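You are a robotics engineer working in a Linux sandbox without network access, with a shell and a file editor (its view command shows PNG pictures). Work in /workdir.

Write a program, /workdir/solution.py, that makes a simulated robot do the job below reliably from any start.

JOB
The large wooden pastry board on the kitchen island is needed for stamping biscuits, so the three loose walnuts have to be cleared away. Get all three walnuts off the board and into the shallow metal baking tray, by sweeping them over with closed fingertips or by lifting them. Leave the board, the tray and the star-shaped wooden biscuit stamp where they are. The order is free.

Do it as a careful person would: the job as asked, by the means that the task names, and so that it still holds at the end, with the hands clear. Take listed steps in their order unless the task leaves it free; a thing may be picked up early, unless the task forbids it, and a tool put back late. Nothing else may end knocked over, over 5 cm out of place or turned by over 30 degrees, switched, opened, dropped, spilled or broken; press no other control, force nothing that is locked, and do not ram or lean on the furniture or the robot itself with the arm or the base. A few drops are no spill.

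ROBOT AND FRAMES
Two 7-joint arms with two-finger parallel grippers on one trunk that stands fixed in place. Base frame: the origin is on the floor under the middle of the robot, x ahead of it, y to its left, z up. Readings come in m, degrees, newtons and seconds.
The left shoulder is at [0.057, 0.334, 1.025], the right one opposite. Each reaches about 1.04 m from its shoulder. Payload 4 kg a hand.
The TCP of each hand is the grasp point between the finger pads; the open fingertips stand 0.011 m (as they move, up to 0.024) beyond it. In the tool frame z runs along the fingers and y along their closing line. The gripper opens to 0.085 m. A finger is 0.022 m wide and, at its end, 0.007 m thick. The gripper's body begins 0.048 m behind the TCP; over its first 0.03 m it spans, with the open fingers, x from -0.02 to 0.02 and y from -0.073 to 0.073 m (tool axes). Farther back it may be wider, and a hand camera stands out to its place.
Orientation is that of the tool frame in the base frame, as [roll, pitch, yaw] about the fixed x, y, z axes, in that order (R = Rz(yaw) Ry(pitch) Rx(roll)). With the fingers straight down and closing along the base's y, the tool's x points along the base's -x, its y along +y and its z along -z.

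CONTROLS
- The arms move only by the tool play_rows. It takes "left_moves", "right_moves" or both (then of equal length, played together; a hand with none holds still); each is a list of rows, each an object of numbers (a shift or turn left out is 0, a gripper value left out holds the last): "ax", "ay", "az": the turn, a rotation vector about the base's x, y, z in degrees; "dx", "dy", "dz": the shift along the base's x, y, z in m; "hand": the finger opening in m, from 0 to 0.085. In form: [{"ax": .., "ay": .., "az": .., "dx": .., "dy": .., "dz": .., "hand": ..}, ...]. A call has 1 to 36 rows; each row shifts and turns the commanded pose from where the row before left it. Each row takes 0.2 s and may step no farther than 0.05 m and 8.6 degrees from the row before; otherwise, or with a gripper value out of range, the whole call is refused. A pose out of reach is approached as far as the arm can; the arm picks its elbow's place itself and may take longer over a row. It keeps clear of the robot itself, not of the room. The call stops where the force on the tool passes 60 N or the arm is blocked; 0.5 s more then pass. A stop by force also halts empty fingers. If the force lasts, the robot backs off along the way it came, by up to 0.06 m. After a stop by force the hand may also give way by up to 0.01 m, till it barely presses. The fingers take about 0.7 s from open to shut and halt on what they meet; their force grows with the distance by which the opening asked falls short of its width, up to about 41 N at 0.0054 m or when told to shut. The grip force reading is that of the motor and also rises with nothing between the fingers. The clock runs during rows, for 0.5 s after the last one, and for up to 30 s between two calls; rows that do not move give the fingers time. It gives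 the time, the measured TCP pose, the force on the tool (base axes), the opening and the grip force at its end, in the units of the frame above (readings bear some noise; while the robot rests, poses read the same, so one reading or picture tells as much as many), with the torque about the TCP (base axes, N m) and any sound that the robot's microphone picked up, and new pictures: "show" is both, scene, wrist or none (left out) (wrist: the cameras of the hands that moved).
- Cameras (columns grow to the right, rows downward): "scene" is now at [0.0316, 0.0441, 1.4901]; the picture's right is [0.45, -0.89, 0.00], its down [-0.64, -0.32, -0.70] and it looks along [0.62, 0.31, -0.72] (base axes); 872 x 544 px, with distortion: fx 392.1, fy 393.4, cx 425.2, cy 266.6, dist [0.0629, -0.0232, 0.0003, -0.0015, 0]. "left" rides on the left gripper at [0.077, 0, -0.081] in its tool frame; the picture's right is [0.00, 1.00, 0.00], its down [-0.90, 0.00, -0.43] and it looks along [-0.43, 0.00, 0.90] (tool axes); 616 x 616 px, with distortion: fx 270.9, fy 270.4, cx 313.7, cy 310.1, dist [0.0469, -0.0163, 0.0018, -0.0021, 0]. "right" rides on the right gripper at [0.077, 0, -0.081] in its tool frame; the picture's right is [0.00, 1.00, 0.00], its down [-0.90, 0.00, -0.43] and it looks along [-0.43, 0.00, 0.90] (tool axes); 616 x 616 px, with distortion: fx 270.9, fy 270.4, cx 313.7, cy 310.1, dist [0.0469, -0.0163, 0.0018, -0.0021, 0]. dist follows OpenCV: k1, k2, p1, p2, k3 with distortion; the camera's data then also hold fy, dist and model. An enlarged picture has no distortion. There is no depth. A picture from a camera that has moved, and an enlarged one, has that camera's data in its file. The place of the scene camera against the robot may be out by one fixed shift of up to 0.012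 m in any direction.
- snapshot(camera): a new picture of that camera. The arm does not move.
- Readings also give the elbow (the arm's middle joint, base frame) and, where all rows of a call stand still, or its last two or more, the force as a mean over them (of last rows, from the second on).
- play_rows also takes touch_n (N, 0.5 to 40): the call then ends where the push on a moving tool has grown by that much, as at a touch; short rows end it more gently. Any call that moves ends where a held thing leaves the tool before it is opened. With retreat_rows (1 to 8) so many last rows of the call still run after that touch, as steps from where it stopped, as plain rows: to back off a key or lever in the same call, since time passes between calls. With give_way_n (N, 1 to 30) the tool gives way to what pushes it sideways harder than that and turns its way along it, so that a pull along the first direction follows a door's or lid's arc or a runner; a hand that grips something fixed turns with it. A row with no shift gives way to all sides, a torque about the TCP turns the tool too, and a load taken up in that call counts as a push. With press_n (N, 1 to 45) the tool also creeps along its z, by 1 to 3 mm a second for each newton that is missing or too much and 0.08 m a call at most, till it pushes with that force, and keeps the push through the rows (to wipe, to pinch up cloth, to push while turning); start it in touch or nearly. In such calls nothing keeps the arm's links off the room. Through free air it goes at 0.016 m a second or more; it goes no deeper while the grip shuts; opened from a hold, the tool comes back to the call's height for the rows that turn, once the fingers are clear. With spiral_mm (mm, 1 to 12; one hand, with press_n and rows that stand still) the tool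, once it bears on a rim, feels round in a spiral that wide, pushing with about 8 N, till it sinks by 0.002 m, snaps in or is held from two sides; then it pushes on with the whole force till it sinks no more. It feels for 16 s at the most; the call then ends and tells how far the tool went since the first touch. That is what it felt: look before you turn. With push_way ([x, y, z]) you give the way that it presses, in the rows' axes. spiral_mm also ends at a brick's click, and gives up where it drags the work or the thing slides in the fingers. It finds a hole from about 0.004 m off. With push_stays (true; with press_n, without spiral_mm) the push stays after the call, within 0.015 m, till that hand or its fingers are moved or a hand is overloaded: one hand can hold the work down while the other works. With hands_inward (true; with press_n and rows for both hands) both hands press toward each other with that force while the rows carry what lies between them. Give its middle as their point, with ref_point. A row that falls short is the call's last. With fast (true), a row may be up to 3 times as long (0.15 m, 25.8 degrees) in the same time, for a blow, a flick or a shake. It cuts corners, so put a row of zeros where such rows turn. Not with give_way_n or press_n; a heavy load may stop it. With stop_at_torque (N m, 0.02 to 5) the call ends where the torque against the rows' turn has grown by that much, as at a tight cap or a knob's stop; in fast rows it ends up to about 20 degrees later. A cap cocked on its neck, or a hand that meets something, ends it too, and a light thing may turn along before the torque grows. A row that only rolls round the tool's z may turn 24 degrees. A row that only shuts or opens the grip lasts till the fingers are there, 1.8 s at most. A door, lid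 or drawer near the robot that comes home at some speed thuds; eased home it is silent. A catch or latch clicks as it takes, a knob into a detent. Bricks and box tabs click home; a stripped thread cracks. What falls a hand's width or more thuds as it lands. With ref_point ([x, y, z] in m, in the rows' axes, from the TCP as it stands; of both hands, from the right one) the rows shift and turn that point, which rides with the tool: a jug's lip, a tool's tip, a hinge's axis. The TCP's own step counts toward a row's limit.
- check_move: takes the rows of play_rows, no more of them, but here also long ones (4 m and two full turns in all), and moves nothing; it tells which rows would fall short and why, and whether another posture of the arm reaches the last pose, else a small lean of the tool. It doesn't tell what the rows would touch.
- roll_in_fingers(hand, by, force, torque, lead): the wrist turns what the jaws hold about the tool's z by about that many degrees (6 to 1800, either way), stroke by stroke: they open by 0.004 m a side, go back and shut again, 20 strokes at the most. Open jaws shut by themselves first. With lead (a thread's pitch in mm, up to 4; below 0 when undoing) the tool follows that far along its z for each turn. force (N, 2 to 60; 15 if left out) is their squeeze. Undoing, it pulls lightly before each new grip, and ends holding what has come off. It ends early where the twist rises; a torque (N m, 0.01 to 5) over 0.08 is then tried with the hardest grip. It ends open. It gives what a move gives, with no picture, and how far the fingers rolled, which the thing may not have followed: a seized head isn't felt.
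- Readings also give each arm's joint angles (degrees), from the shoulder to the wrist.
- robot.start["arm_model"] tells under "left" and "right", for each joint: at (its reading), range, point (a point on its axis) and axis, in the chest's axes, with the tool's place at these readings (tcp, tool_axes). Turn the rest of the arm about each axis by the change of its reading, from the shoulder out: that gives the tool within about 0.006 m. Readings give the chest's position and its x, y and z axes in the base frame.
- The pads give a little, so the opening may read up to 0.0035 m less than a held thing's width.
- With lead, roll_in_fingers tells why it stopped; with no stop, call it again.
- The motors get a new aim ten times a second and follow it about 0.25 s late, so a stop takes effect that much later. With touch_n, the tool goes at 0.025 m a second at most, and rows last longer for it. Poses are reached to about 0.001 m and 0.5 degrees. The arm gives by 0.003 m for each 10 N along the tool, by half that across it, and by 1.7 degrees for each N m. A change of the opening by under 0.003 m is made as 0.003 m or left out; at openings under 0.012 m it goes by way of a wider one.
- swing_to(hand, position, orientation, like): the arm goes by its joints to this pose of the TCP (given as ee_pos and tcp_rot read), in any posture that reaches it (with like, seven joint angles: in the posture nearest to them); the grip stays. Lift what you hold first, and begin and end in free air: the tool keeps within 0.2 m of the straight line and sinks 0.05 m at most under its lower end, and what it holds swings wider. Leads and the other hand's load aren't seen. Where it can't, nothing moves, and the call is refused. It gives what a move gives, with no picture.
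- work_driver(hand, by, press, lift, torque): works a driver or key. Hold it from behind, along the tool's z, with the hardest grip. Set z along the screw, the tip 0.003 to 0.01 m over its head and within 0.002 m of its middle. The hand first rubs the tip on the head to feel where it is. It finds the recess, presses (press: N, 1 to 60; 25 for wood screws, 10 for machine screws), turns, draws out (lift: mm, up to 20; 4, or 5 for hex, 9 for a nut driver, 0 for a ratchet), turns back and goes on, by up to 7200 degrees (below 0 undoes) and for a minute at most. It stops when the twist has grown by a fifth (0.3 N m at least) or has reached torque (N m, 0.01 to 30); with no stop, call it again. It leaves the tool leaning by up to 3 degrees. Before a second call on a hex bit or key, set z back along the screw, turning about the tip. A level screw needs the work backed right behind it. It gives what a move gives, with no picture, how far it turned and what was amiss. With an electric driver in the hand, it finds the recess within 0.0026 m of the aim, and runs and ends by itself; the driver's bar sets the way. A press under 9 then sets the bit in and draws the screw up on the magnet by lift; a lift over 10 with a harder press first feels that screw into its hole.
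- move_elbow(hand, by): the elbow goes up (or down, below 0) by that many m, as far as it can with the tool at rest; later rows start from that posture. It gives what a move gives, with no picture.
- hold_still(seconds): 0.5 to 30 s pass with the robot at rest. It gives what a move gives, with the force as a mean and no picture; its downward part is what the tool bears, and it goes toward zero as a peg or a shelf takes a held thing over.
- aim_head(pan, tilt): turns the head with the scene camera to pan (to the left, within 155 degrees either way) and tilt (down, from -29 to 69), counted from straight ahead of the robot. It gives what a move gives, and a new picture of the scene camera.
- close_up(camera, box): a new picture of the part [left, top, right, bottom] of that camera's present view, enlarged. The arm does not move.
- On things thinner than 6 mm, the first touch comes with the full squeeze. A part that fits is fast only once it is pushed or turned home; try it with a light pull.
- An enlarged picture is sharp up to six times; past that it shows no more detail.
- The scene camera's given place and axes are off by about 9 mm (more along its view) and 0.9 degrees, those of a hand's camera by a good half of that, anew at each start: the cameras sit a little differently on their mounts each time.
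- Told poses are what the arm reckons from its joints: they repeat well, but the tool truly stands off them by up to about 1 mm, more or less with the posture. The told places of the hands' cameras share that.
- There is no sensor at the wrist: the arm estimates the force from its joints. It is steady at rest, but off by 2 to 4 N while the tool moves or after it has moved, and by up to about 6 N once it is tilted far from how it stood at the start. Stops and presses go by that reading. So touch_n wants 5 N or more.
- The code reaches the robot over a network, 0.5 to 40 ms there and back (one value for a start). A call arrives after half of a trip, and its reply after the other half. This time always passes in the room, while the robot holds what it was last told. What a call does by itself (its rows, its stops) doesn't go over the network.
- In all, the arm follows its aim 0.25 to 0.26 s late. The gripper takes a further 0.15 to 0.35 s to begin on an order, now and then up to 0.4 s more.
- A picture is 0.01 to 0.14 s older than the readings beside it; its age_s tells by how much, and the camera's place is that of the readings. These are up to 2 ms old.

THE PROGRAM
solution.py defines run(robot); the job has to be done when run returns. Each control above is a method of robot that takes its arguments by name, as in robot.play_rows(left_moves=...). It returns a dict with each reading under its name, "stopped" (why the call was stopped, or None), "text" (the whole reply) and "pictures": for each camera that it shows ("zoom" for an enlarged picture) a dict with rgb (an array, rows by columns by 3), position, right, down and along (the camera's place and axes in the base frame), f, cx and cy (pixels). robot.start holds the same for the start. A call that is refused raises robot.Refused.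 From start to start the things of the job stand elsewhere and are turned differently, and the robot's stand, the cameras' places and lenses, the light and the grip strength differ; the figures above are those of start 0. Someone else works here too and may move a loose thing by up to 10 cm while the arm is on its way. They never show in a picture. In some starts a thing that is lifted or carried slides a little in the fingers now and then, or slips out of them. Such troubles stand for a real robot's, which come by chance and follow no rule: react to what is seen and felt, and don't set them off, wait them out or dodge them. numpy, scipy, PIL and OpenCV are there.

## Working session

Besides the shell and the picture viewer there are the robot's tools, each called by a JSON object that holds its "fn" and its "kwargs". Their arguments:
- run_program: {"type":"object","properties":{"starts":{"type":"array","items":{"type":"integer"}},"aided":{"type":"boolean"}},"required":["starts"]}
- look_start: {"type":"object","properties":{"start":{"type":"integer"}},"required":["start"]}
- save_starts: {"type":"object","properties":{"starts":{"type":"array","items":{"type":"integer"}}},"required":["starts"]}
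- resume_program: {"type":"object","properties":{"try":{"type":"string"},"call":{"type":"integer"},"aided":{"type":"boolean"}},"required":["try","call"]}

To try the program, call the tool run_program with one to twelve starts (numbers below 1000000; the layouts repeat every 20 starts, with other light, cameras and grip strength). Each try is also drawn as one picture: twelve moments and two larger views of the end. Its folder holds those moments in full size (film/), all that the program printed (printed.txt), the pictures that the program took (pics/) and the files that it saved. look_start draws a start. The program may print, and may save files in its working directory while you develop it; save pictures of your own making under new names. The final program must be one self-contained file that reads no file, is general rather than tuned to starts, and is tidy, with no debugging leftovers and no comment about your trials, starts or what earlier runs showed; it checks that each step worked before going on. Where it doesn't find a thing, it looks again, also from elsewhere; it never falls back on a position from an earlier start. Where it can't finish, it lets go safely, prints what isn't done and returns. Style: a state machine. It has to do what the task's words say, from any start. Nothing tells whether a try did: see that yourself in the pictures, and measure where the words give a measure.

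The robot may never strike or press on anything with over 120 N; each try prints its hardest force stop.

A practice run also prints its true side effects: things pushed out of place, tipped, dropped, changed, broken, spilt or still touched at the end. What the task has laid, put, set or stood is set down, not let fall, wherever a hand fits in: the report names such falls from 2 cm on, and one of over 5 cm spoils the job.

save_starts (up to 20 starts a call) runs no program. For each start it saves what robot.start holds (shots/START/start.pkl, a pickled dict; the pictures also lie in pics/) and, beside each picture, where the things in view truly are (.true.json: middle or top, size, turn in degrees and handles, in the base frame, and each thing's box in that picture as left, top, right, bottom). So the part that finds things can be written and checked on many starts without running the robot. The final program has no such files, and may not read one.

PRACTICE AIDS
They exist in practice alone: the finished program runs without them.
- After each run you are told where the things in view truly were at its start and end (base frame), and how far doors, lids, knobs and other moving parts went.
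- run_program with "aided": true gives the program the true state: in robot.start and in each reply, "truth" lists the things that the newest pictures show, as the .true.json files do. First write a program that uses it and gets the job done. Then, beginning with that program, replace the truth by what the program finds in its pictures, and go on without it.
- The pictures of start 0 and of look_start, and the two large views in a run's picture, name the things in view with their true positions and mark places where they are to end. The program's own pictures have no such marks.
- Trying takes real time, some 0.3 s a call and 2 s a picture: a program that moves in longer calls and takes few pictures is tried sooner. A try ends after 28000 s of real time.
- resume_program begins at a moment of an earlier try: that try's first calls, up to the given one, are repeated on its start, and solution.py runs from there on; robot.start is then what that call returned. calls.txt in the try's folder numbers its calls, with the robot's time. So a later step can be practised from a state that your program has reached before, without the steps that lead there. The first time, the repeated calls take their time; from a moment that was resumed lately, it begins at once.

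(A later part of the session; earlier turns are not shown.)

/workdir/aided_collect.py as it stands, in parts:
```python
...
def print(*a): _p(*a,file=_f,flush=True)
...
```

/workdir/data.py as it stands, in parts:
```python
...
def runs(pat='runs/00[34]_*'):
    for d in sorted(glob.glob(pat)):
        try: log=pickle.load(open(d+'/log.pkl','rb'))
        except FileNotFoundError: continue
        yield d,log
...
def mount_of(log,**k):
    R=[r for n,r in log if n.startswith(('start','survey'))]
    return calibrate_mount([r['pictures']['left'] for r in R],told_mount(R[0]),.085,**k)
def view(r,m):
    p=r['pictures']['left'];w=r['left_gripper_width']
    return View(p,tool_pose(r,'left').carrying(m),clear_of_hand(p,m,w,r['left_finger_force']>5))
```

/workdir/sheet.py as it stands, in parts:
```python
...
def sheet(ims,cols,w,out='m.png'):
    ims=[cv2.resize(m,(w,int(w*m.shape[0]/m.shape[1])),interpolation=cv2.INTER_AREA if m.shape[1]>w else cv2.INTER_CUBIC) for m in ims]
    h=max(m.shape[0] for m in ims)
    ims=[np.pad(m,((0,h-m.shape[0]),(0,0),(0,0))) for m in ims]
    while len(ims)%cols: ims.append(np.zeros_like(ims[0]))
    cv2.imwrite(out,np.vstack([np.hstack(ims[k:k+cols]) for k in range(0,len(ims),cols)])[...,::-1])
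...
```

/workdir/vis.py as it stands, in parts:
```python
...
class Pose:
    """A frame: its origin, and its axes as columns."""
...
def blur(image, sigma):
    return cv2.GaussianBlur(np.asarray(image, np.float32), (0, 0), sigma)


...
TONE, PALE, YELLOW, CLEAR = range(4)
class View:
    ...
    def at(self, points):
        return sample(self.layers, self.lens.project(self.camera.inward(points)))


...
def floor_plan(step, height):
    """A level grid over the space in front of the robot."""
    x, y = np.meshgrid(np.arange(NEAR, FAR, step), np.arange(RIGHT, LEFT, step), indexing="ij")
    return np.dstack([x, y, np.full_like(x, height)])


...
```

```bash
cd /workdir && ls && cat vis.py
```

```text
aided_collect.py
cal.py
crop.py
data.py
m.png
m_l.png
m_r.png
m_sc.png
pics
rows.pkl
runs
sheet.py
shots
solution.py
start0
summ.py
t1.py
t2.py
t3.py
t4.py
t5.py
t6.py
t7.py
t8.py
t9.py
tips.py
truecal.pkl
vis.py
from dataclasses import dataclass, replace
from itertools import combinations, product

import cv2
import numpy as np
from scipy import ndimage, optimize
from scipy.spatial.transform import Rotation

UP = np.array([0.0, 0.0, 1.0])
NUT_RADIUS = 0.015
PAD_HALF_WIDTH = 0.011
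FULLY_OPEN = 0.085


def unit(vector):
    return vector / np.linalg.norm(vector)


def tip_depth(opening):
    """How far the fingertips stand beyond the TCP at this opening."""
    return 0.024 - 0.013 * (opening / FULLY_OPEN) ** 2.3


@dataclass
class Pose:
    """A frame: its origin, and its axes as columns."""
    position: np.ndarray
    axes: np.ndarray

    def outward(self, points):
        return self.position + points @ self.axes.T

    def inward(self, points):
        return (points - self.position) @ self.axes

    def carrying(self, other):
        return Pose(self.outward(other.position), self.axes @ other.axes)

    def shifted(self, shift):
        return Pose(self.position + shift, self.axes)


def tool_pose(reading, hand):
    turn = Rotation.from_euler("xyz", reading[hand + "_tcp_rot"], degrees=True)
    return Pose(np.array(reading[hand + "_ee_pos"], float), turn.as_matrix())


def camera_pose(picture):
    axes = np.column_stack([picture["right"], picture["down"], picture["along"]])
    return Pose(np.array(picture["position"], float), Rotation.from_matrix(axes).as_matrix())


def blur(image, sigma):
    return cv2.GaussianBlur(np.asarray(image, np.float32), (0, 0), sigma)


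def sample(image, pixels):
    """Values of an image at an array of (column, row) places; 0 outside it."""
    places = np.nan_to_num(pixels, nan=-9.0).astype(np.float32).reshape(-1, 2)
    sheet = np.pad(places, ((0, -len(places) % 1024), (0, 0))).reshape(-1, 1024, 2)
    values = cv2.remap(image, sheet, None, cv2.INTER_LINEAR).reshape(-1, *image.shape[2:])
    return values[:len(places)].reshape(pixels.shape[:-1] + image.shape[2:])


class Lens:
    def __init__(self, picture):
        self.focal = np.array([picture["f"], picture.get("fy", picture["f"])])
        self.centre = np.array([picture["cx"], picture["cy"]])
        self.distortion = np.asarray(picture.get("dist", np.zeros(5)), float)

    def project(self, points):
        """Pixels of points given in the camera's frame; NaN where far out of view."""
        depth = np.where(points[..., 2] > 0.01, points[..., 2], np.nan)
        x, y = points[..., 0] / depth, points[..., 1] / depth
        k1, k2, p1, p2, k3 = self.distortion
        r2 = x * x + y * y
        radial = np.where(r2 < 3.0, 1 + r2 * (k1 + r2 * (k2 + r2 * k3)), np.nan)
        bent = np.stack([x * radial + 2 * p1 * x * y + p2 * (r2 + 2 * x * x),
                         y * radial + 2 * p2 * x * y + p1 * (r2 + 2 * y * y)], axis=-1)
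        return bent * self.focal + self.centre

    def rough_rays(self, shape):
        """The way that each pixel looks, leaving the distortion aside."""
        rows, columns = np.indices(shape)
        flat = (np.stack([columns, rows], axis=-1) - self.centre) / self.focal
        return np.dstack([flat, np.ones(shape)])


TONE, PALE, YELLOW, CLEAR = range(4)


class View:
    """A picture as four layers: log brightness, log blue to red, yellowness, and where it is clear."""

    def __init__(self, picture, camera, clear=None):
        self.camera = camera
        self.lens = Lens(picture)
        rgb = picture["rgb"].astype(np.float32)
        red, green, blue = np.log(rgb + 4).transpose(2, 0, 1)
        clear = np.ones(red.shape) if clear is None else clear
        layers = [np.log(rgb.mean(axis=2) + 10), blue - red, green - 0.6 * red - 0.4 * blue, clear]
        self.layers = np.dstack(layers).astype(np.float32)

    def at(self, points):
        return sample(self.layers, self.lens.project(self.camera.inward(points)))


def clear_of_hand(picture, mount, opening, holding):
    """Which pixels of the hand camera see past the gripper and its load."""
    rays = Lens(picture).rough_rays(picture["rgb"].shape[:2]) @ mount.axes.T
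    hidden = np.zeros(rays.shape[:2], bool)
    for x in np.linspace(-0.012, 0.012, 7):
        length = (x - mount.position[0]) / np.minimum(rays[..., 0], -1e-6)
        beyond_pad = np.abs(mount.position[1] + length * rays[..., 1]) - opening / 2
        behind_tip = tip_depth(opening) - mount.position[2] - length * rays[..., 2]
        finger = (behind_tip > -0.002) & (beyond_pad > -0.002) & (beyond_pad < 0.01 + 0.6 * behind_tip)
        linkage = (behind_tip > 0.025) & (beyond_pad > -0.002) | (behind_tip > 0.045)
        load = holding & (behind_tip > -0.02) & (beyond_pad < 0.005)
        hidden |= finger | linkage | load
    return ~hidden


def pad_outline(opening, inset=0.0):
    """Points on the end edge and far edge of both pads, with outward normals and edge directions."""
    tip = tip_depth(opening)
    edges = []
    for y in (-opening / 2 + inset, opening / 2 - inset):
        edges += [([x, y, tip], [0, 0, 1], [1, 0, 0]) for x in np.linspace(-0.005, 0.005, 8)]
        edges += [([-PAD_HALF_WIDTH, y, tip - back], [-1, 0, 0], [0, 0, 1])
                  for back in np.linspace(0.006, 0.03, 12)]
    return np.array(edges, float).transpose(1, 0, 2)


def calibrate_mount(pictures, told, opening, inset=0.0):
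    """The hand camera's true pose in the tool frame, from where the black pads show; None if unclear.

    The pads stand still in all the pictures, so the brightest value of each pixel sets them off.
    """
    lens = Lens(pictures[0])
    image = np.max([picture["rgb"].max(axis=2) for picture in pictures], axis=0)
    points, outward, along = pad_outline(opening, inset)

    def mount(change):
        return told.carrying(Pose(change[:3], Rotation.from_rotvec(change[3:]).as_matrix()))

    across = np.arange(-0.012, 0.0121, 0.001)
    shifts = np.array(list(product(across, across, np.arange(-0.03, 0.04, 0.001))))
    tone = np.log(blur(image, 1.5) + 30)
    outside, inside = (sample(tone, lens.project(told.inward(points + side * outward) - shifts[:, None]))
                       for side in (0.002, -0.002))
    change = np.r_[shifts[np.minimum(outside - inside, 0.6).mean(axis=1).argmax()], np.zeros(3)]

    steps = np.arange(-4, 4.01, 0.25)
    for _ in range(2):
        pixels, ahead, beside = (lens.project(mount(change).inward(points + 0.001 * way))
                                 for way in (0, along, outward))
        normals = (ahead - pixels)[:, ::-1] * [1, -1]
        normals /= np.linalg.norm(normals, axis=1, keepdims=True)
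        normals *= np.sign(((beside - pixels) * normals).sum(axis=1, keepdims=True))
        profiles = sample(blur(image, 0.8), pixels[:, None] + steps[:, None] * normals[:, None])
        rise = np.maximum(np.diff(profiles), 0) ** 3 + 1e-9
        edges = pixels + normals * (rise @ (steps[1:] + steps[:-1]) / 2 / rise.sum(axis=1))[:, None]

        def misses(change):
            off_edge = ((lens.project(mount(change).inward(points)) - edges) * normals).sum(axis=1)
            return np.r_[off_edge, 100 * change[3:]]

        fit = optimize.least_squares(misses, change, loss="soft_l1", f_scale=0.3, x_scale=0.001)
        change = fit.x
    on_edge = (np.abs(fit.fun[:-3]) < 1) & (profiles[:, -1] - profiles[:, 0] > 20)
    return mount(change) if on_edge.reshape(2, -1).mean(axis=1).min() > 0.75 else None


NEAR, FAR, LEFT, RIGHT = 0.25, 1.15, 0.8, -0.6


def floor_plan(step, height):
    """A level grid over the space in front of the robot."""
    x, y = np.meshgrid(np.arange(NEAR, FAR, step), np.arange(RIGHT, LEFT, step), indexing="ij")
    return np.dstack([x, y, np.full_like(x, height)])


def dark_spots(view, height):
    """Places at this height that are darker than what lies on most sides of them."""
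    step = 0.003
    plan = floor_plan(step, height)
    layers = view.at(plan)
    clear = layers[..., CLEAR] > 0.99
    tone = blur(layers[..., TONE] * clear, 2.5) / (blur(clear, 2.5) + 1e-6)
    middle = ndimage.uniform_filter(tone, 5)
    sides = [np.roll(tone, np.round([10 * np.cos(a), 10 * np.sin(a)]).astype(int), axis=(0, 1))
             for a in np.radians(np.arange(0, 360, 30))]
    contrast = (np.sort(sides, axis=0)[5] - middle) * ndimage.binary_erosion(clear, iterations=3)
    peaks = (contrast == ndimage.maximum_filter(contrast, 9)) & (contrast > 0.05)
    return plan[peaks], contrast[peaks]


RING_ANGLES = np.radians(np.arange(0, 360, 10))
RING_WAYS = np.column_stack([np.cos(RING_ANGLES), np.sin(RING_ANGLES)])
RINGS = np.array([np.round((mean + oval * np.cos(2 * RING_ANGLES - turn))[:, None] * RING_WAYS)
                  for mean in (15, 16, 17) for oval in (0.8, 1.8)
                  for turn in np.radians(np.arange(0, 360, 45))], int)
PW=1.0


def round_outline(view, guess):
    """The best walnut-sized ring near a point, as seen from the camera."""
    sight = unit(guess - view.camera.position)
    across = unit(np.cross(sight, [1.0, 0.0, 0.0]))
    axes = np.array([across, np.cross(sight, across)])
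    half, search = 48, 22
    millimetres = np.dstack(np.meshgrid(*2 * [np.arange(-half, half + 1)]))
    patch = view.at(guess + 0.001 * millimetres @ axes)
    clear = patch[..., CLEAR] > 0.99
    smooth = np.where(clear[..., None], blur(patch, 0.7), np.float32(np.nan))
    inside, outside = (sample(smooth, half + millimetres + side * RING_WAYS[:, None, None]) for side in (-2.5, 2.5))
    step_out, step_in = outside[..., TONE] - smooth[..., TONE], inside[..., TONE] - smooth[..., TONE]
    groove = np.clip(step_out + np.minimum(step_in, step_out), -0.1, 0.25)
    tint = np.minimum(np.abs(inside[..., PALE] - outside[..., PALE]), 0.2)
    edge = np.nan_to_num(groove + PW * tint)
    windows = np.lib.stride_tricks.sliding_window_view(edge, 2 * [2 * search + 1], axis=(1, 2))
    corners = RINGS + half - search
    rings = windows[np.arange(len(RING_ANGLES)), corners[..., 1], corners[..., 0]]
    scores = rings.mean(axis=1)
    shape, row, column = np.unravel_index(scores.argmax(), scores.shape)
    centre = np.array([column, row]) - search
    strength = np.sort(rings[shape, :, row, column])
    distance = np.linalg.norm(millimetres - centre, axis=2)
    inner = np.median(patch[distance < 11], axis=0)
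    outer = np.median(patch[(distance > 22) & (distance < 28) & clear], axis=0) if ((distance > 22) & (distance < 28) & clear).any() else inner
    return guess + 0.001 * centre @ axes, np.r_[strength[[3, 7, 11, 18]], strength.mean(), inner[:3], outer[:3], clear[distance<20].mean()]
```

```bash
cd /workdir && cat aided_collect.py && cat data.py && cat sheet.py && cat t4.py
```

```text
import numpy as np, pickle
from scipy.spatial.transform import Rotation as R
UP=np.array([0,0,1.])
_f=open('trace.txt','w');_p=print
def print(*a): _p(*a,file=_f,flush=True)
def tool(az,tilt):
    a,t=np.radians([az,tilt])
    out=np.array([np.cos(a),np.sin(a),0])
    z=out*np.sin(t)-UP*np.cos(t);x=out*np.cos(t)+UP*np.sin(t)
    return np.column_stack([x,np.cross(z,x),z])
SH=np.array([0.057,0.334,1.025])
def attitude(p):
    az=np.degrees(np.arctan2(p[1]-SH[1],p[0]-SH[0]))
    for t in range(15,61,5):
        T=tool(az,t)
        if np.linalg.norm(p+0.04*UP-0.31*T[:,2]-SH)<0.70: break
    return az,t
class J:
    def __init__(s,robot):
        s.r=robot;s.s=robot.start;s.log=[];s.truth={};s.keep('start',robot.start)
    def keep(s,n,r):
        if 'left_ee_pos' in r: s.s=r
        s.log.append((n,r))
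        tr=[t for t in r.get('truth',[]) if t['name'] in('walnut','baking tray','star biscuit stamp','pastry board')]
        for t in tr:
            k=t['name']+(str(t['size'][0]) if t['name']=='walnut' else '')
            if k in s.truth and np.linalg.norm(np.subtract(t['centre'],s.truth[k]['centre']))>.003: print('      moved',k,s.truth[k]['centre'],t['centre'],t['yaw'],t['tilt'])
            s.truth[k]=t
        q=s.s
        print(n,q['time_s'],q['left_ee_pos'],'F',q['left_ft_force'],'w',q['left_gripper_width'],q['left_finger_force'],r['stopped'],[l for l in r['text'].split('\n') if not l.startswith(('left','right','chest','head','time_s','truth','stopped'))][:3] if 'left_ee_pos' in r else '')
        return r
    def rows(s,h,pos,Rm,hand=None,step=.03):
        p0=np.array(s.s[h+'_ee_pos']);R0=R.from_euler('xyz',s.s[h+'_tcp_rot'],degrees=True)
        d=np.array(pos)-p0
        w=np.zeros(3) if Rm is None else (R.from_matrix(Rm)*R0.inv()).as_rotvec(degrees=True)
        n=int(max(1,np.ceil(np.linalg.norm(d)/step),np.ceil(np.linalg.norm(w)/7)));n=min(n,30)
        wt=np.r_[.4,np.ones(n-1),.4,.2];wt/=wt.sum()
        out=[]
        for k in wt:
            row=dict(zip(['dx','dy','dz','ax','ay','az'],map(float,np.r_[d,w]*k)))
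            if hand is not None: row['hand']=hand
            out.append(row)
        return out
    def go(s,n,pos,Rm,hand=None,step=.03,**k):
        rows=s.rows('left',pos,Rm,hand,step)
        if 'touch_n' not in k: rows.append({'dx':0.})
        r=s.keep(n,s.r.play_rows(left_moves=rows,**k));print('      err',np.round(np.array(r['left_ee_pos'])-pos,4));return r
    def survey(s,n):
        for i,(p,az,t) in enumerate([([0.52,0.28,1.25],-5,15),([0.56,0.08,1.23],-20,22),([0.50,-0.10,1.21],-35,25)]):
            s.go(f'{n}{i}',np.array(p),tool(az,t),.085,show='both' if i==0 else 'wrist')
def run(robot):
    j=J(robot)
    j.keep('park',robot.play_rows(right_moves=j.rows('right',[0.25,-0.28,1.22],None)))
    j.keep('swing',robot.swing_to(hand='left',position=[0.52,0.28,1.25],orientation=R.from_matrix(tool(-5,15)).as_euler('xyz',degrees=True).tolist(),like=[5,15,0,60,0,80,0]))
    j.keep('head',robot.aim_head(pan=3,tilt=42))
    j.survey('survey')
    done=[]
    for it in range(8):
        tray=np.array(j.truth['baking tray']['centre'])
        todo=[k for k in j.truth if k.startswith('walnut') and not(j.truth[k]['centre'][2]<.96 and np.linalg.norm(j.truth[k]['centre']-tray)<.12)]
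        if not todo: break
        k=min(todo,key=lambda k:np.linalg.norm(j.truth[k]['centre']-tray))
        for name,back in(('hover',.16),('pre',.075),('pre',.075)):
            c=np.array(j.truth[k]['centre'])
            az,t=attitude(c);T=tool(az,t);th=np.radians(t)
            m=(0.012-0.010*np.sin(th))/np.cos(th)
            g=c-T@np.array([-0.001,0,0.023-m])
            j.go(name,g-back*T[:,2],T,.065,show='wrist')
            if name=='pre' and np.linalg.norm(c-j.truth[k]['centre'])<.003: break
        j.go('down',g,T,touch_n=7,show='wrist')
        j.keep('shut',robot.play_rows(left_moves=[{'hand':0.}]))
        j.go('lift',g+.015*UP,T,step=.008,show='both')
        if j.s['left_gripper_width']<.02:
            j.go('miss',g+.15*UP,T,.085,show='both');continue
        tray=np.array(j.truth['baking tray']['centre'])
        spot=tray+np.array([[0,.065,0],[0.06,0,0],[0,-.06,0]][len(done)%3]);spot[2]=c[2]
        aside=it==0
        if aside:
            rng=np.random.default_rng(int(robot.start['pictures']['scene']['f']*10))
            tt=j.truth['baking tray'];a=np.radians(tt['yaw']);M=np.array([[np.cos(a),np.sin(a)],[-np.sin(a),np.cos(a)]])
            edge=c[1]+.075+(.12 if k=='walnut0.035' else .03 if k=='walnut0.034' else 0)
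            for _ in range(4000):
                q=np.array([rng.uniform(.585,.85),rng.uniform(edge+.055,.55)])
                d=np.linalg.norm(np.maximum(np.abs(M@(q-tray[:2]))-[.195,.135],0))
                if .05<d<.07: break
            spot[:2]=q
        T2=tool(attitude(spot)[0],t);g2=spot+T2@T.T@(g-c)
        j.go('carry',g2+.015*UP,T2,step=.02,show='both')
        if j.s['left_gripper_width']<.02:
            j.go('lost',g2+.15*UP,T2,.085,show='both');continue
        j.go('set',g2-.04*UP,T2,step=.003,touch_n=5)
        j.keep('still',robot.hold_still(seconds=.5))
        j.keep('open',robot.play_rows(left_moves=[{'hand':.055}]))
        p=np.array(j.s['left_ee_pos'])
        j.go('off',p-.12*T2[:,2],T2,step=.02,show='wrist')
        if aside: j.survey('mid')
        else: done.append(k)
    j.survey('final')
    pickle.dump(j.log,open('log.pkl','wb'))
import pickle,glob,numpy as np
from vis import *
def runs(pat='runs/00[34]_*'):
    for d in sorted(glob.glob(pat)):
        try: log=pickle.load(open(d+'/log.pkl','rb'))
        except FileNotFoundError: continue
        yield d,log
def things(r,name): return [t for t in r.get('truth',[]) if t['name']==name]
def told_mount(r):
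    t=tool_pose(r,'left');c=camera_pose(r['pictures']['left'])
    return Pose(t.inward(c.position),t.axes.T@c.axes)
def mount_of(log,**k):
    R=[r for n,r in log if n.startswith(('start','survey'))]
    return calibrate_mount([r['pictures']['left'] for r in R],told_mount(R[0]),.085,**k)
def view(r,m):
    p=r['pictures']['left'];w=r['left_gripper_width']
    return View(p,tool_pose(r,'left').carrying(m),clear_of_hand(p,m,w,r['left_finger_force']>5))
import sys,pickle,cv2,numpy as np
def sheet(ims,cols,w,out='m.png'):
    ims=[cv2.resize(m,(w,int(w*m.shape[0]/m.shape[1])),interpolation=cv2.INTER_AREA if m.shape[1]>w else cv2.INTER_CUBIC) for m in ims]
    h=max(m.shape[0] for m in ims)
    ims=[np.pad(m,((0,h-m.shape[0]),(0,0),(0,0))) for m in ims]
    while len(ims)%cols: ims.append(np.zeros_like(ims[0]))
    cv2.imwrite(out,np.vstack([np.hstack(ims[k:k+cols]) for k in range(0,len(ims),cols)])[...,::-1])
if __name__=='__main__':
    log=pickle.load(open(sys.argv[1]+'/log.pkl','rb'));cam=sys.argv[2];ims=[]
    for n,r in log:
        if cam in (r.get('pictures') or {}):
            m=r['pictures'][cam]['rgb'].copy();cv2.putText(m,n,(10,30),0,1,(0,255,0),2);ims.append(m)
    sheet(ims[int(sys.argv[3]):int(sys.argv[4])],int(sys.argv[5]),int(sys.argv[6]))
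from data import *
np.set_printoptions(precision=2,suppress=True,linewidth=150)
def level(V,c,half,zs,step):
    t=np.arange(-half,half,step);X,Y=np.meshgrid(c[0]+t,c[1]+t,indexing='ij');S=[]
    for z in zs:
        G=np.stack([X,Y,0*X+z],-1);I=[]
        for v in V:
            a=v.at(G);k=ndimage.binary_erosion(a[...,CLEAR]>.99,iterations=4);a=blur(a[...,TONE],.7)-blur(a[...,TONE],2.5)
            I.append(a/np.sqrt(blur(a*a,4)+1e-5)*k)
        S.append(sum((a*b).mean() for a,b in combinations(I,2)))
    i=np.clip(np.argmax(S),1,len(S)-2);a,b,c_=S[i-1:i+2];return zs[i]+(zs[1]-zs[0])*.5*(a-c_)/(a-2*b+c_)
out=[]
for d,log in runs():
    m=mount_of(log);t=told_mount(log[0][1])
    rot=[np.degrees(Rotation.from_matrix(t.axes.T@told_mount(r).axes).as_rotvec()) for n,r in log if n in('survey0','pre')][:2]
    B=np.array([t for n,r in log for t in things(r,'pastry board')][0]['centre'])
    zs=np.arange(.95,.975,.001)
    V=[view(r,m) for n,r in log if n.startswith('survey')]
    l1=level(V,B+[-.05,.1,0],.15,zs,.003)
    H=[r for n,r in log if n in('hover','pre','down')][:3]
    l2=level([view(r,m) for r in H[:2]],np.array(H[2]['left_ee_pos'])+[0,-.03,0],.07,zs,.0015)
    l3=level([view(r,m) for r in H[1:]],np.array(H[2]['left_ee_pos'])+[0,-.03,0],.07,zs,.0015)
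    out.append([l1,l2,l3]);print(d[-7:],t.inward(m.position)*1e3,(np.array(out[-1])-.963)*1e3,rot[0])
o=(np.array(out)-.963)*1e3;print(o.mean(0),o.std(0))
```

```bash
cd /workdir && cat t9.py; echo ------; cat t8.py; ls runs runs/004_* | head -60; python sheet.py $(ls -d runs/003_* | head -1) left 0 12 4 400
```

```text
import pickle,numpy as np
from scipy.optimize import minimize
np.set_printoptions(precision=3,suppress=True,linewidth=170)
R=[r for r in pickle.load(open('rows.pkl','rb')) if r[6][-1]>.97 and r[3]!=5]
F=np.array([r[6] for r in R]);L=np.array([r[3] for r in R]);y=np.isin(L,[1,2,3])
def report(nm,s):
    print(nm,'pos',[np.percentile(s[L==k],[0,2,10,50]) for k in(1,2,3)],'\n    neg',np.sort(s[L==0])[::-1][[0,2,5,20,80]],'stamp',np.sort(s[L==4])[::-1][[0,2,5,20]])
report('mean',F[:,4]);report('q',F[:,:4].mean(1));report('q3',F[:,:3].mean(1))
brown=(F[:,6]<-.5)&(F[:,6]>-1.15)
report('mean brown',F[:,4]*brown);report('q brown',F[:,:4].mean(1)*brown)
dp=F[:,6]-F[:,9];dy=F[:,7]-F[:,10]
report('mean+',(F[:,4]+.2*np.minimum(np.abs(dp),.3))*brown)
report('mean+q',((F[:,4]+F[:,1])/2+.2*np.minimum(np.abs(dp),.3))*brown)
X=np.column_stack([F[:,:5],np.minimum(np.abs(dp),.3),np.clip(dy,-.05,0),np.abs(F[:,6]+.88),np.clip(F[:,5]-F[:,8],-.3,.3),np.ones(len(F))])
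f=lambda w:(np.logaddexp(0,-(2*y-1)*(X@w))*np.where(L==2,5,1)).sum()+.005*(w[:-1]**2).sum()
w=minimize(f,np.zeros(X.shape[1])).x;print(w);report('lr',X@w)
for r,s in sorted(zip(R,F[:,4]*brown*(~y)),key=lambda a:-a[1])[:8]: print(r[0][-7:],r[2],r[3],r[4],r[6])
------
from data import *
from sheet import sheet
R=pickle.load(open('rows.pkl','rb'))
sel=[r for r in R if r[3] in(1,2) and r[6][-1]>.97 and r[2] in('pre','hover')]
sel=sorted(sel,key=lambda r:-np.linalg.norm(r[7]))[:16]+sorted(sel,key=lambda r:r[6][4])[:8]
L={};T=[]
for r in sel:
    if r[0] not in L:
        log=pickle.load(open(r[0]+'/log.pkl','rb'));L[r[0]]=({i:log[i][1] for i in [x[1] for x in sel if x[0]==r[0]]},mount_of(log))
    rd=L[r[0]][0][r[1]];v=view(rd,L[r[0]][1]);g=r[4]
    s=unit(g-v.camera.position);a=unit(np.cross(s,[1.,0,0]));ax=np.array([a,np.cross(s,a)])
    G=g+np.dstack(np.meshgrid(*2*[np.linspace(-.04,.04,200)]))@ax
    p=np.ascontiguousarray(sample(rd['pictures']['left']['rgb'],v.lens.project(v.camera.inward(G))))
    w=min((np.array(t['centre']) for t in things(rd,'walnut')),key=lambda w:np.linalg.norm(w-g));o=(ax@(w-g))*2500+100
    cv2.circle(p,(100,100),39,(0,255,0),1);cv2.drawMarker(p,(int(o[0]),int(o[1])),(0,0,255),0,10);cv2.putText(p,f'{r[0][-3:]} {r[2]} {r[6][4]:.2f}',(2,15),0,.5,(255,255,255));T.append(p)
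sheet(T,8,200)
runs:
002_start9
003_start1
003_start14
003_start19
003_start9
004_start20
004_start24
004_start27
004_start33
004_start35
004_start37
004_start42
004_start48
004_start51
004_start56

runs/004_start20:
calls.txt
film
film.png
log.pkl
pics
printed.txt
solution.py
trace.txt

runs/004_start24:
calls.txt
film
film.png
log.pkl
pics
printed.txt
solution.py
trace.txt

runs/004_start27:
calls.txt
film
film.png
log.pkl
pics
printed.txt
solution.py
trace.txt

runs/004_start33:
calls.txt
film
film.png
log.pkl
pics
printed.txt
solution.py
trace.txt

runs/004_start35:
calls.txt
film
```

View /workdir/m.png

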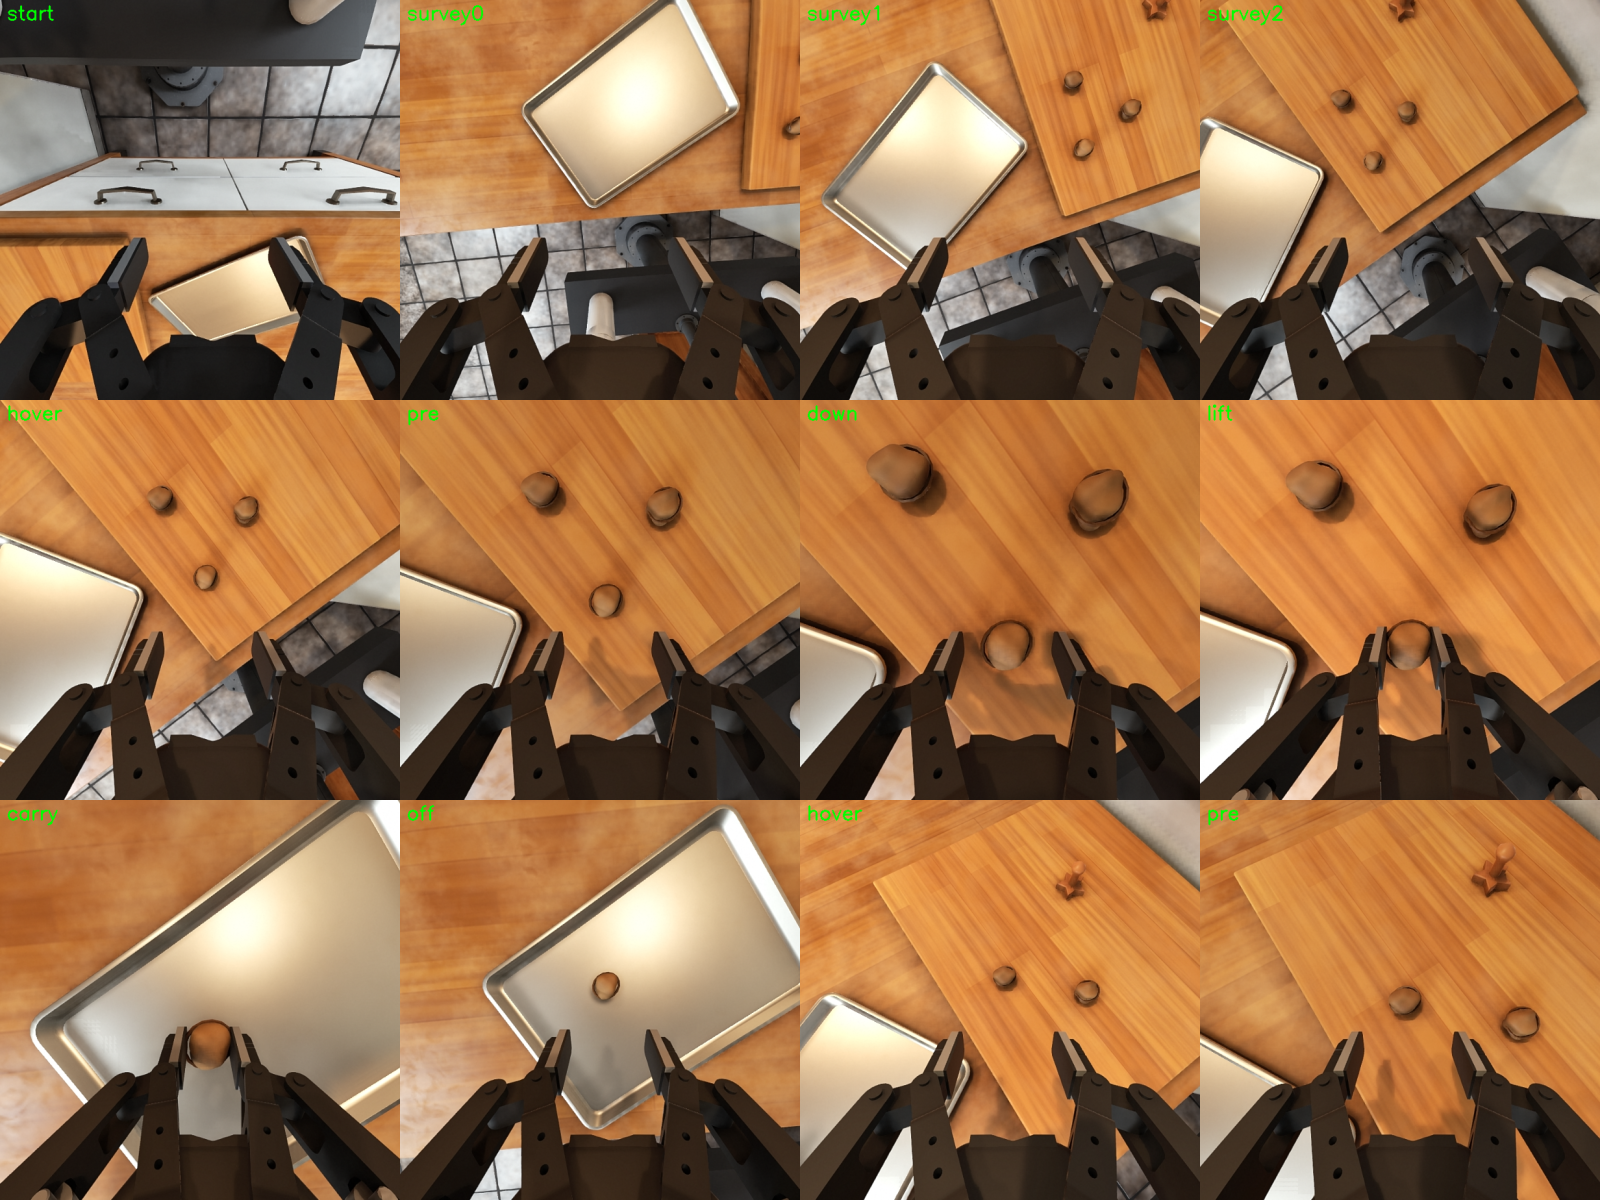

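```bash
cd /workdir && cat > mkcache.py <<'EOF'
from data import *
out={}
for d,log in runs():
    out[d]=mount_of(log)
pickle.dump({d:(m.position,m.axes) for d,m in out.items()},open('mounts.pkl','wb'))
EOF
python mkcache.py
cat > u1.py <<'EOF'
from data import *
import time
from sheet import sheet
np.set_printoptions(precision=1,suppress=True,linewidth=250)
M=pickle.load(open('mounts.pkl','rb'))
def agreement(views,plan):
    grains=[]
    for v in views:
        a=v.at(plan);k=cv2.erode((a[...,CLEAR]>.99).astype(np.uint8),np.ones((9,9)))
        g=blur(a[...,TONE],.7)-blur(a[...,TONE],2.5)
        grains.append(g/np.sqrt(blur(g*g,4)+1e-5)*k)
    return sum(a*b for a,b in combinations(grains,2))
ims=[]
for d,log in runs():
    m=Pose(*M[d]);V=[view(r,m) for n,r in log if n.startswith('survey')]
    zs=np.arange(.88,1.04,.003);t=time.time()
    S=np.array([agreement(V,floor_plan(.004,z)).mean() for z in zs])
    pk=[i for i in range(1,len(S)-1) if S[i]>max(S[i-1],S[i+1])];pk=sorted(pk,key=lambda i:-S[i])[:4]
    print(d[-7:],[(round(zs[i],3).item(),round(S[i]*100,1).item()) for i in pk],round(time.time()-t,1))
    a=agreement(V,floor_plan(.004,.963));b=agreement(V,floor_plan(.004,.935))
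    ims.append(np.clip(np.dstack([blur(a,4),blur(b,4),0*a])*150+30,0,255).astype(np.uint8)[::-1,::-1])
sheet(ims,4,400)
EOF
python u1.py
```

```text
_start1 [(0.955, 10.300000190734863), (0.925, 2.200000047683716), (0.994, -0.6000000238418579), (1.009, -1.2000000476837158)] 0.8
start14 [(0.958, 8.600000381469727), (0.913, 3.5999999046325684), (0.994, 1.0), (1.027, -0.4000000059604645)] 0.9
start19 [(0.961, 17.700000762939453), (0.91, 1.100000023841858), (1.027, 0.10000000149011612), (1.033, -0.10000000149011612)] 0.8
_start9 [(0.958, 8.800000190734863), (0.886, 1.399999976158142), (1.027, 0.8999999761581421), (0.916, 0.800000011920929)] 0.8
start20 [(0.961, 12.5), (0.907, 1.2000000476837158), (1.027, 0.5), (0.892, 0.20000000298023224)] 0.8
start24 [(0.961, 15.899999618530273), (0.91, 0.5), (1.027, 0.4000000059604645), (0.889, -0.6000000238418579)] 0.8
start27 [(0.961, 10.699999809265137), (0.922, 1.2000000476837158), (1.03, 0.699999988079071), (0.886, 0.6000000238418579)] 0.8
start33 [(0.961, 10.699999809265137), (0.91, 1.7999999523162842), (0.901, 1.600000023841858), (0.892, 1.399999976158142)] 0.8
start35 [(0.952, 8.100000381469727), (0.907, 3.4000000953674316), (1.033, 0.6000000238418579), (0.883, 0.6000000238418579)] 0.9
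start37 [(0.958, 10.699999809265137), (0.997, -0.10000000149011612), (1.027, -0.30000001192092896)] 0.9
start42 [(0.961, 8.199999809265137), (0.898, 0.699999988079071), (1.03, 0.5), (1.015, -0.10000000149011612)] 0.9
start48 [(0.958, 12.699999809265137), (0.904, 0.800000011920929), (0.91, 0.699999988079071), (1.036, -0.0)] 0.9
start51 [(0.961, 12.300000190734863), (0.91, 1.5), (1.027, -0.0), (0.997, -0.699999988079071)] 0.8
start56 [(0.961, 11.899999618530273), (0.91, 1.7000000476837158), (1.033, 0.4000000059604645), (0.889, 0.20000000298023224)] 0.8
```

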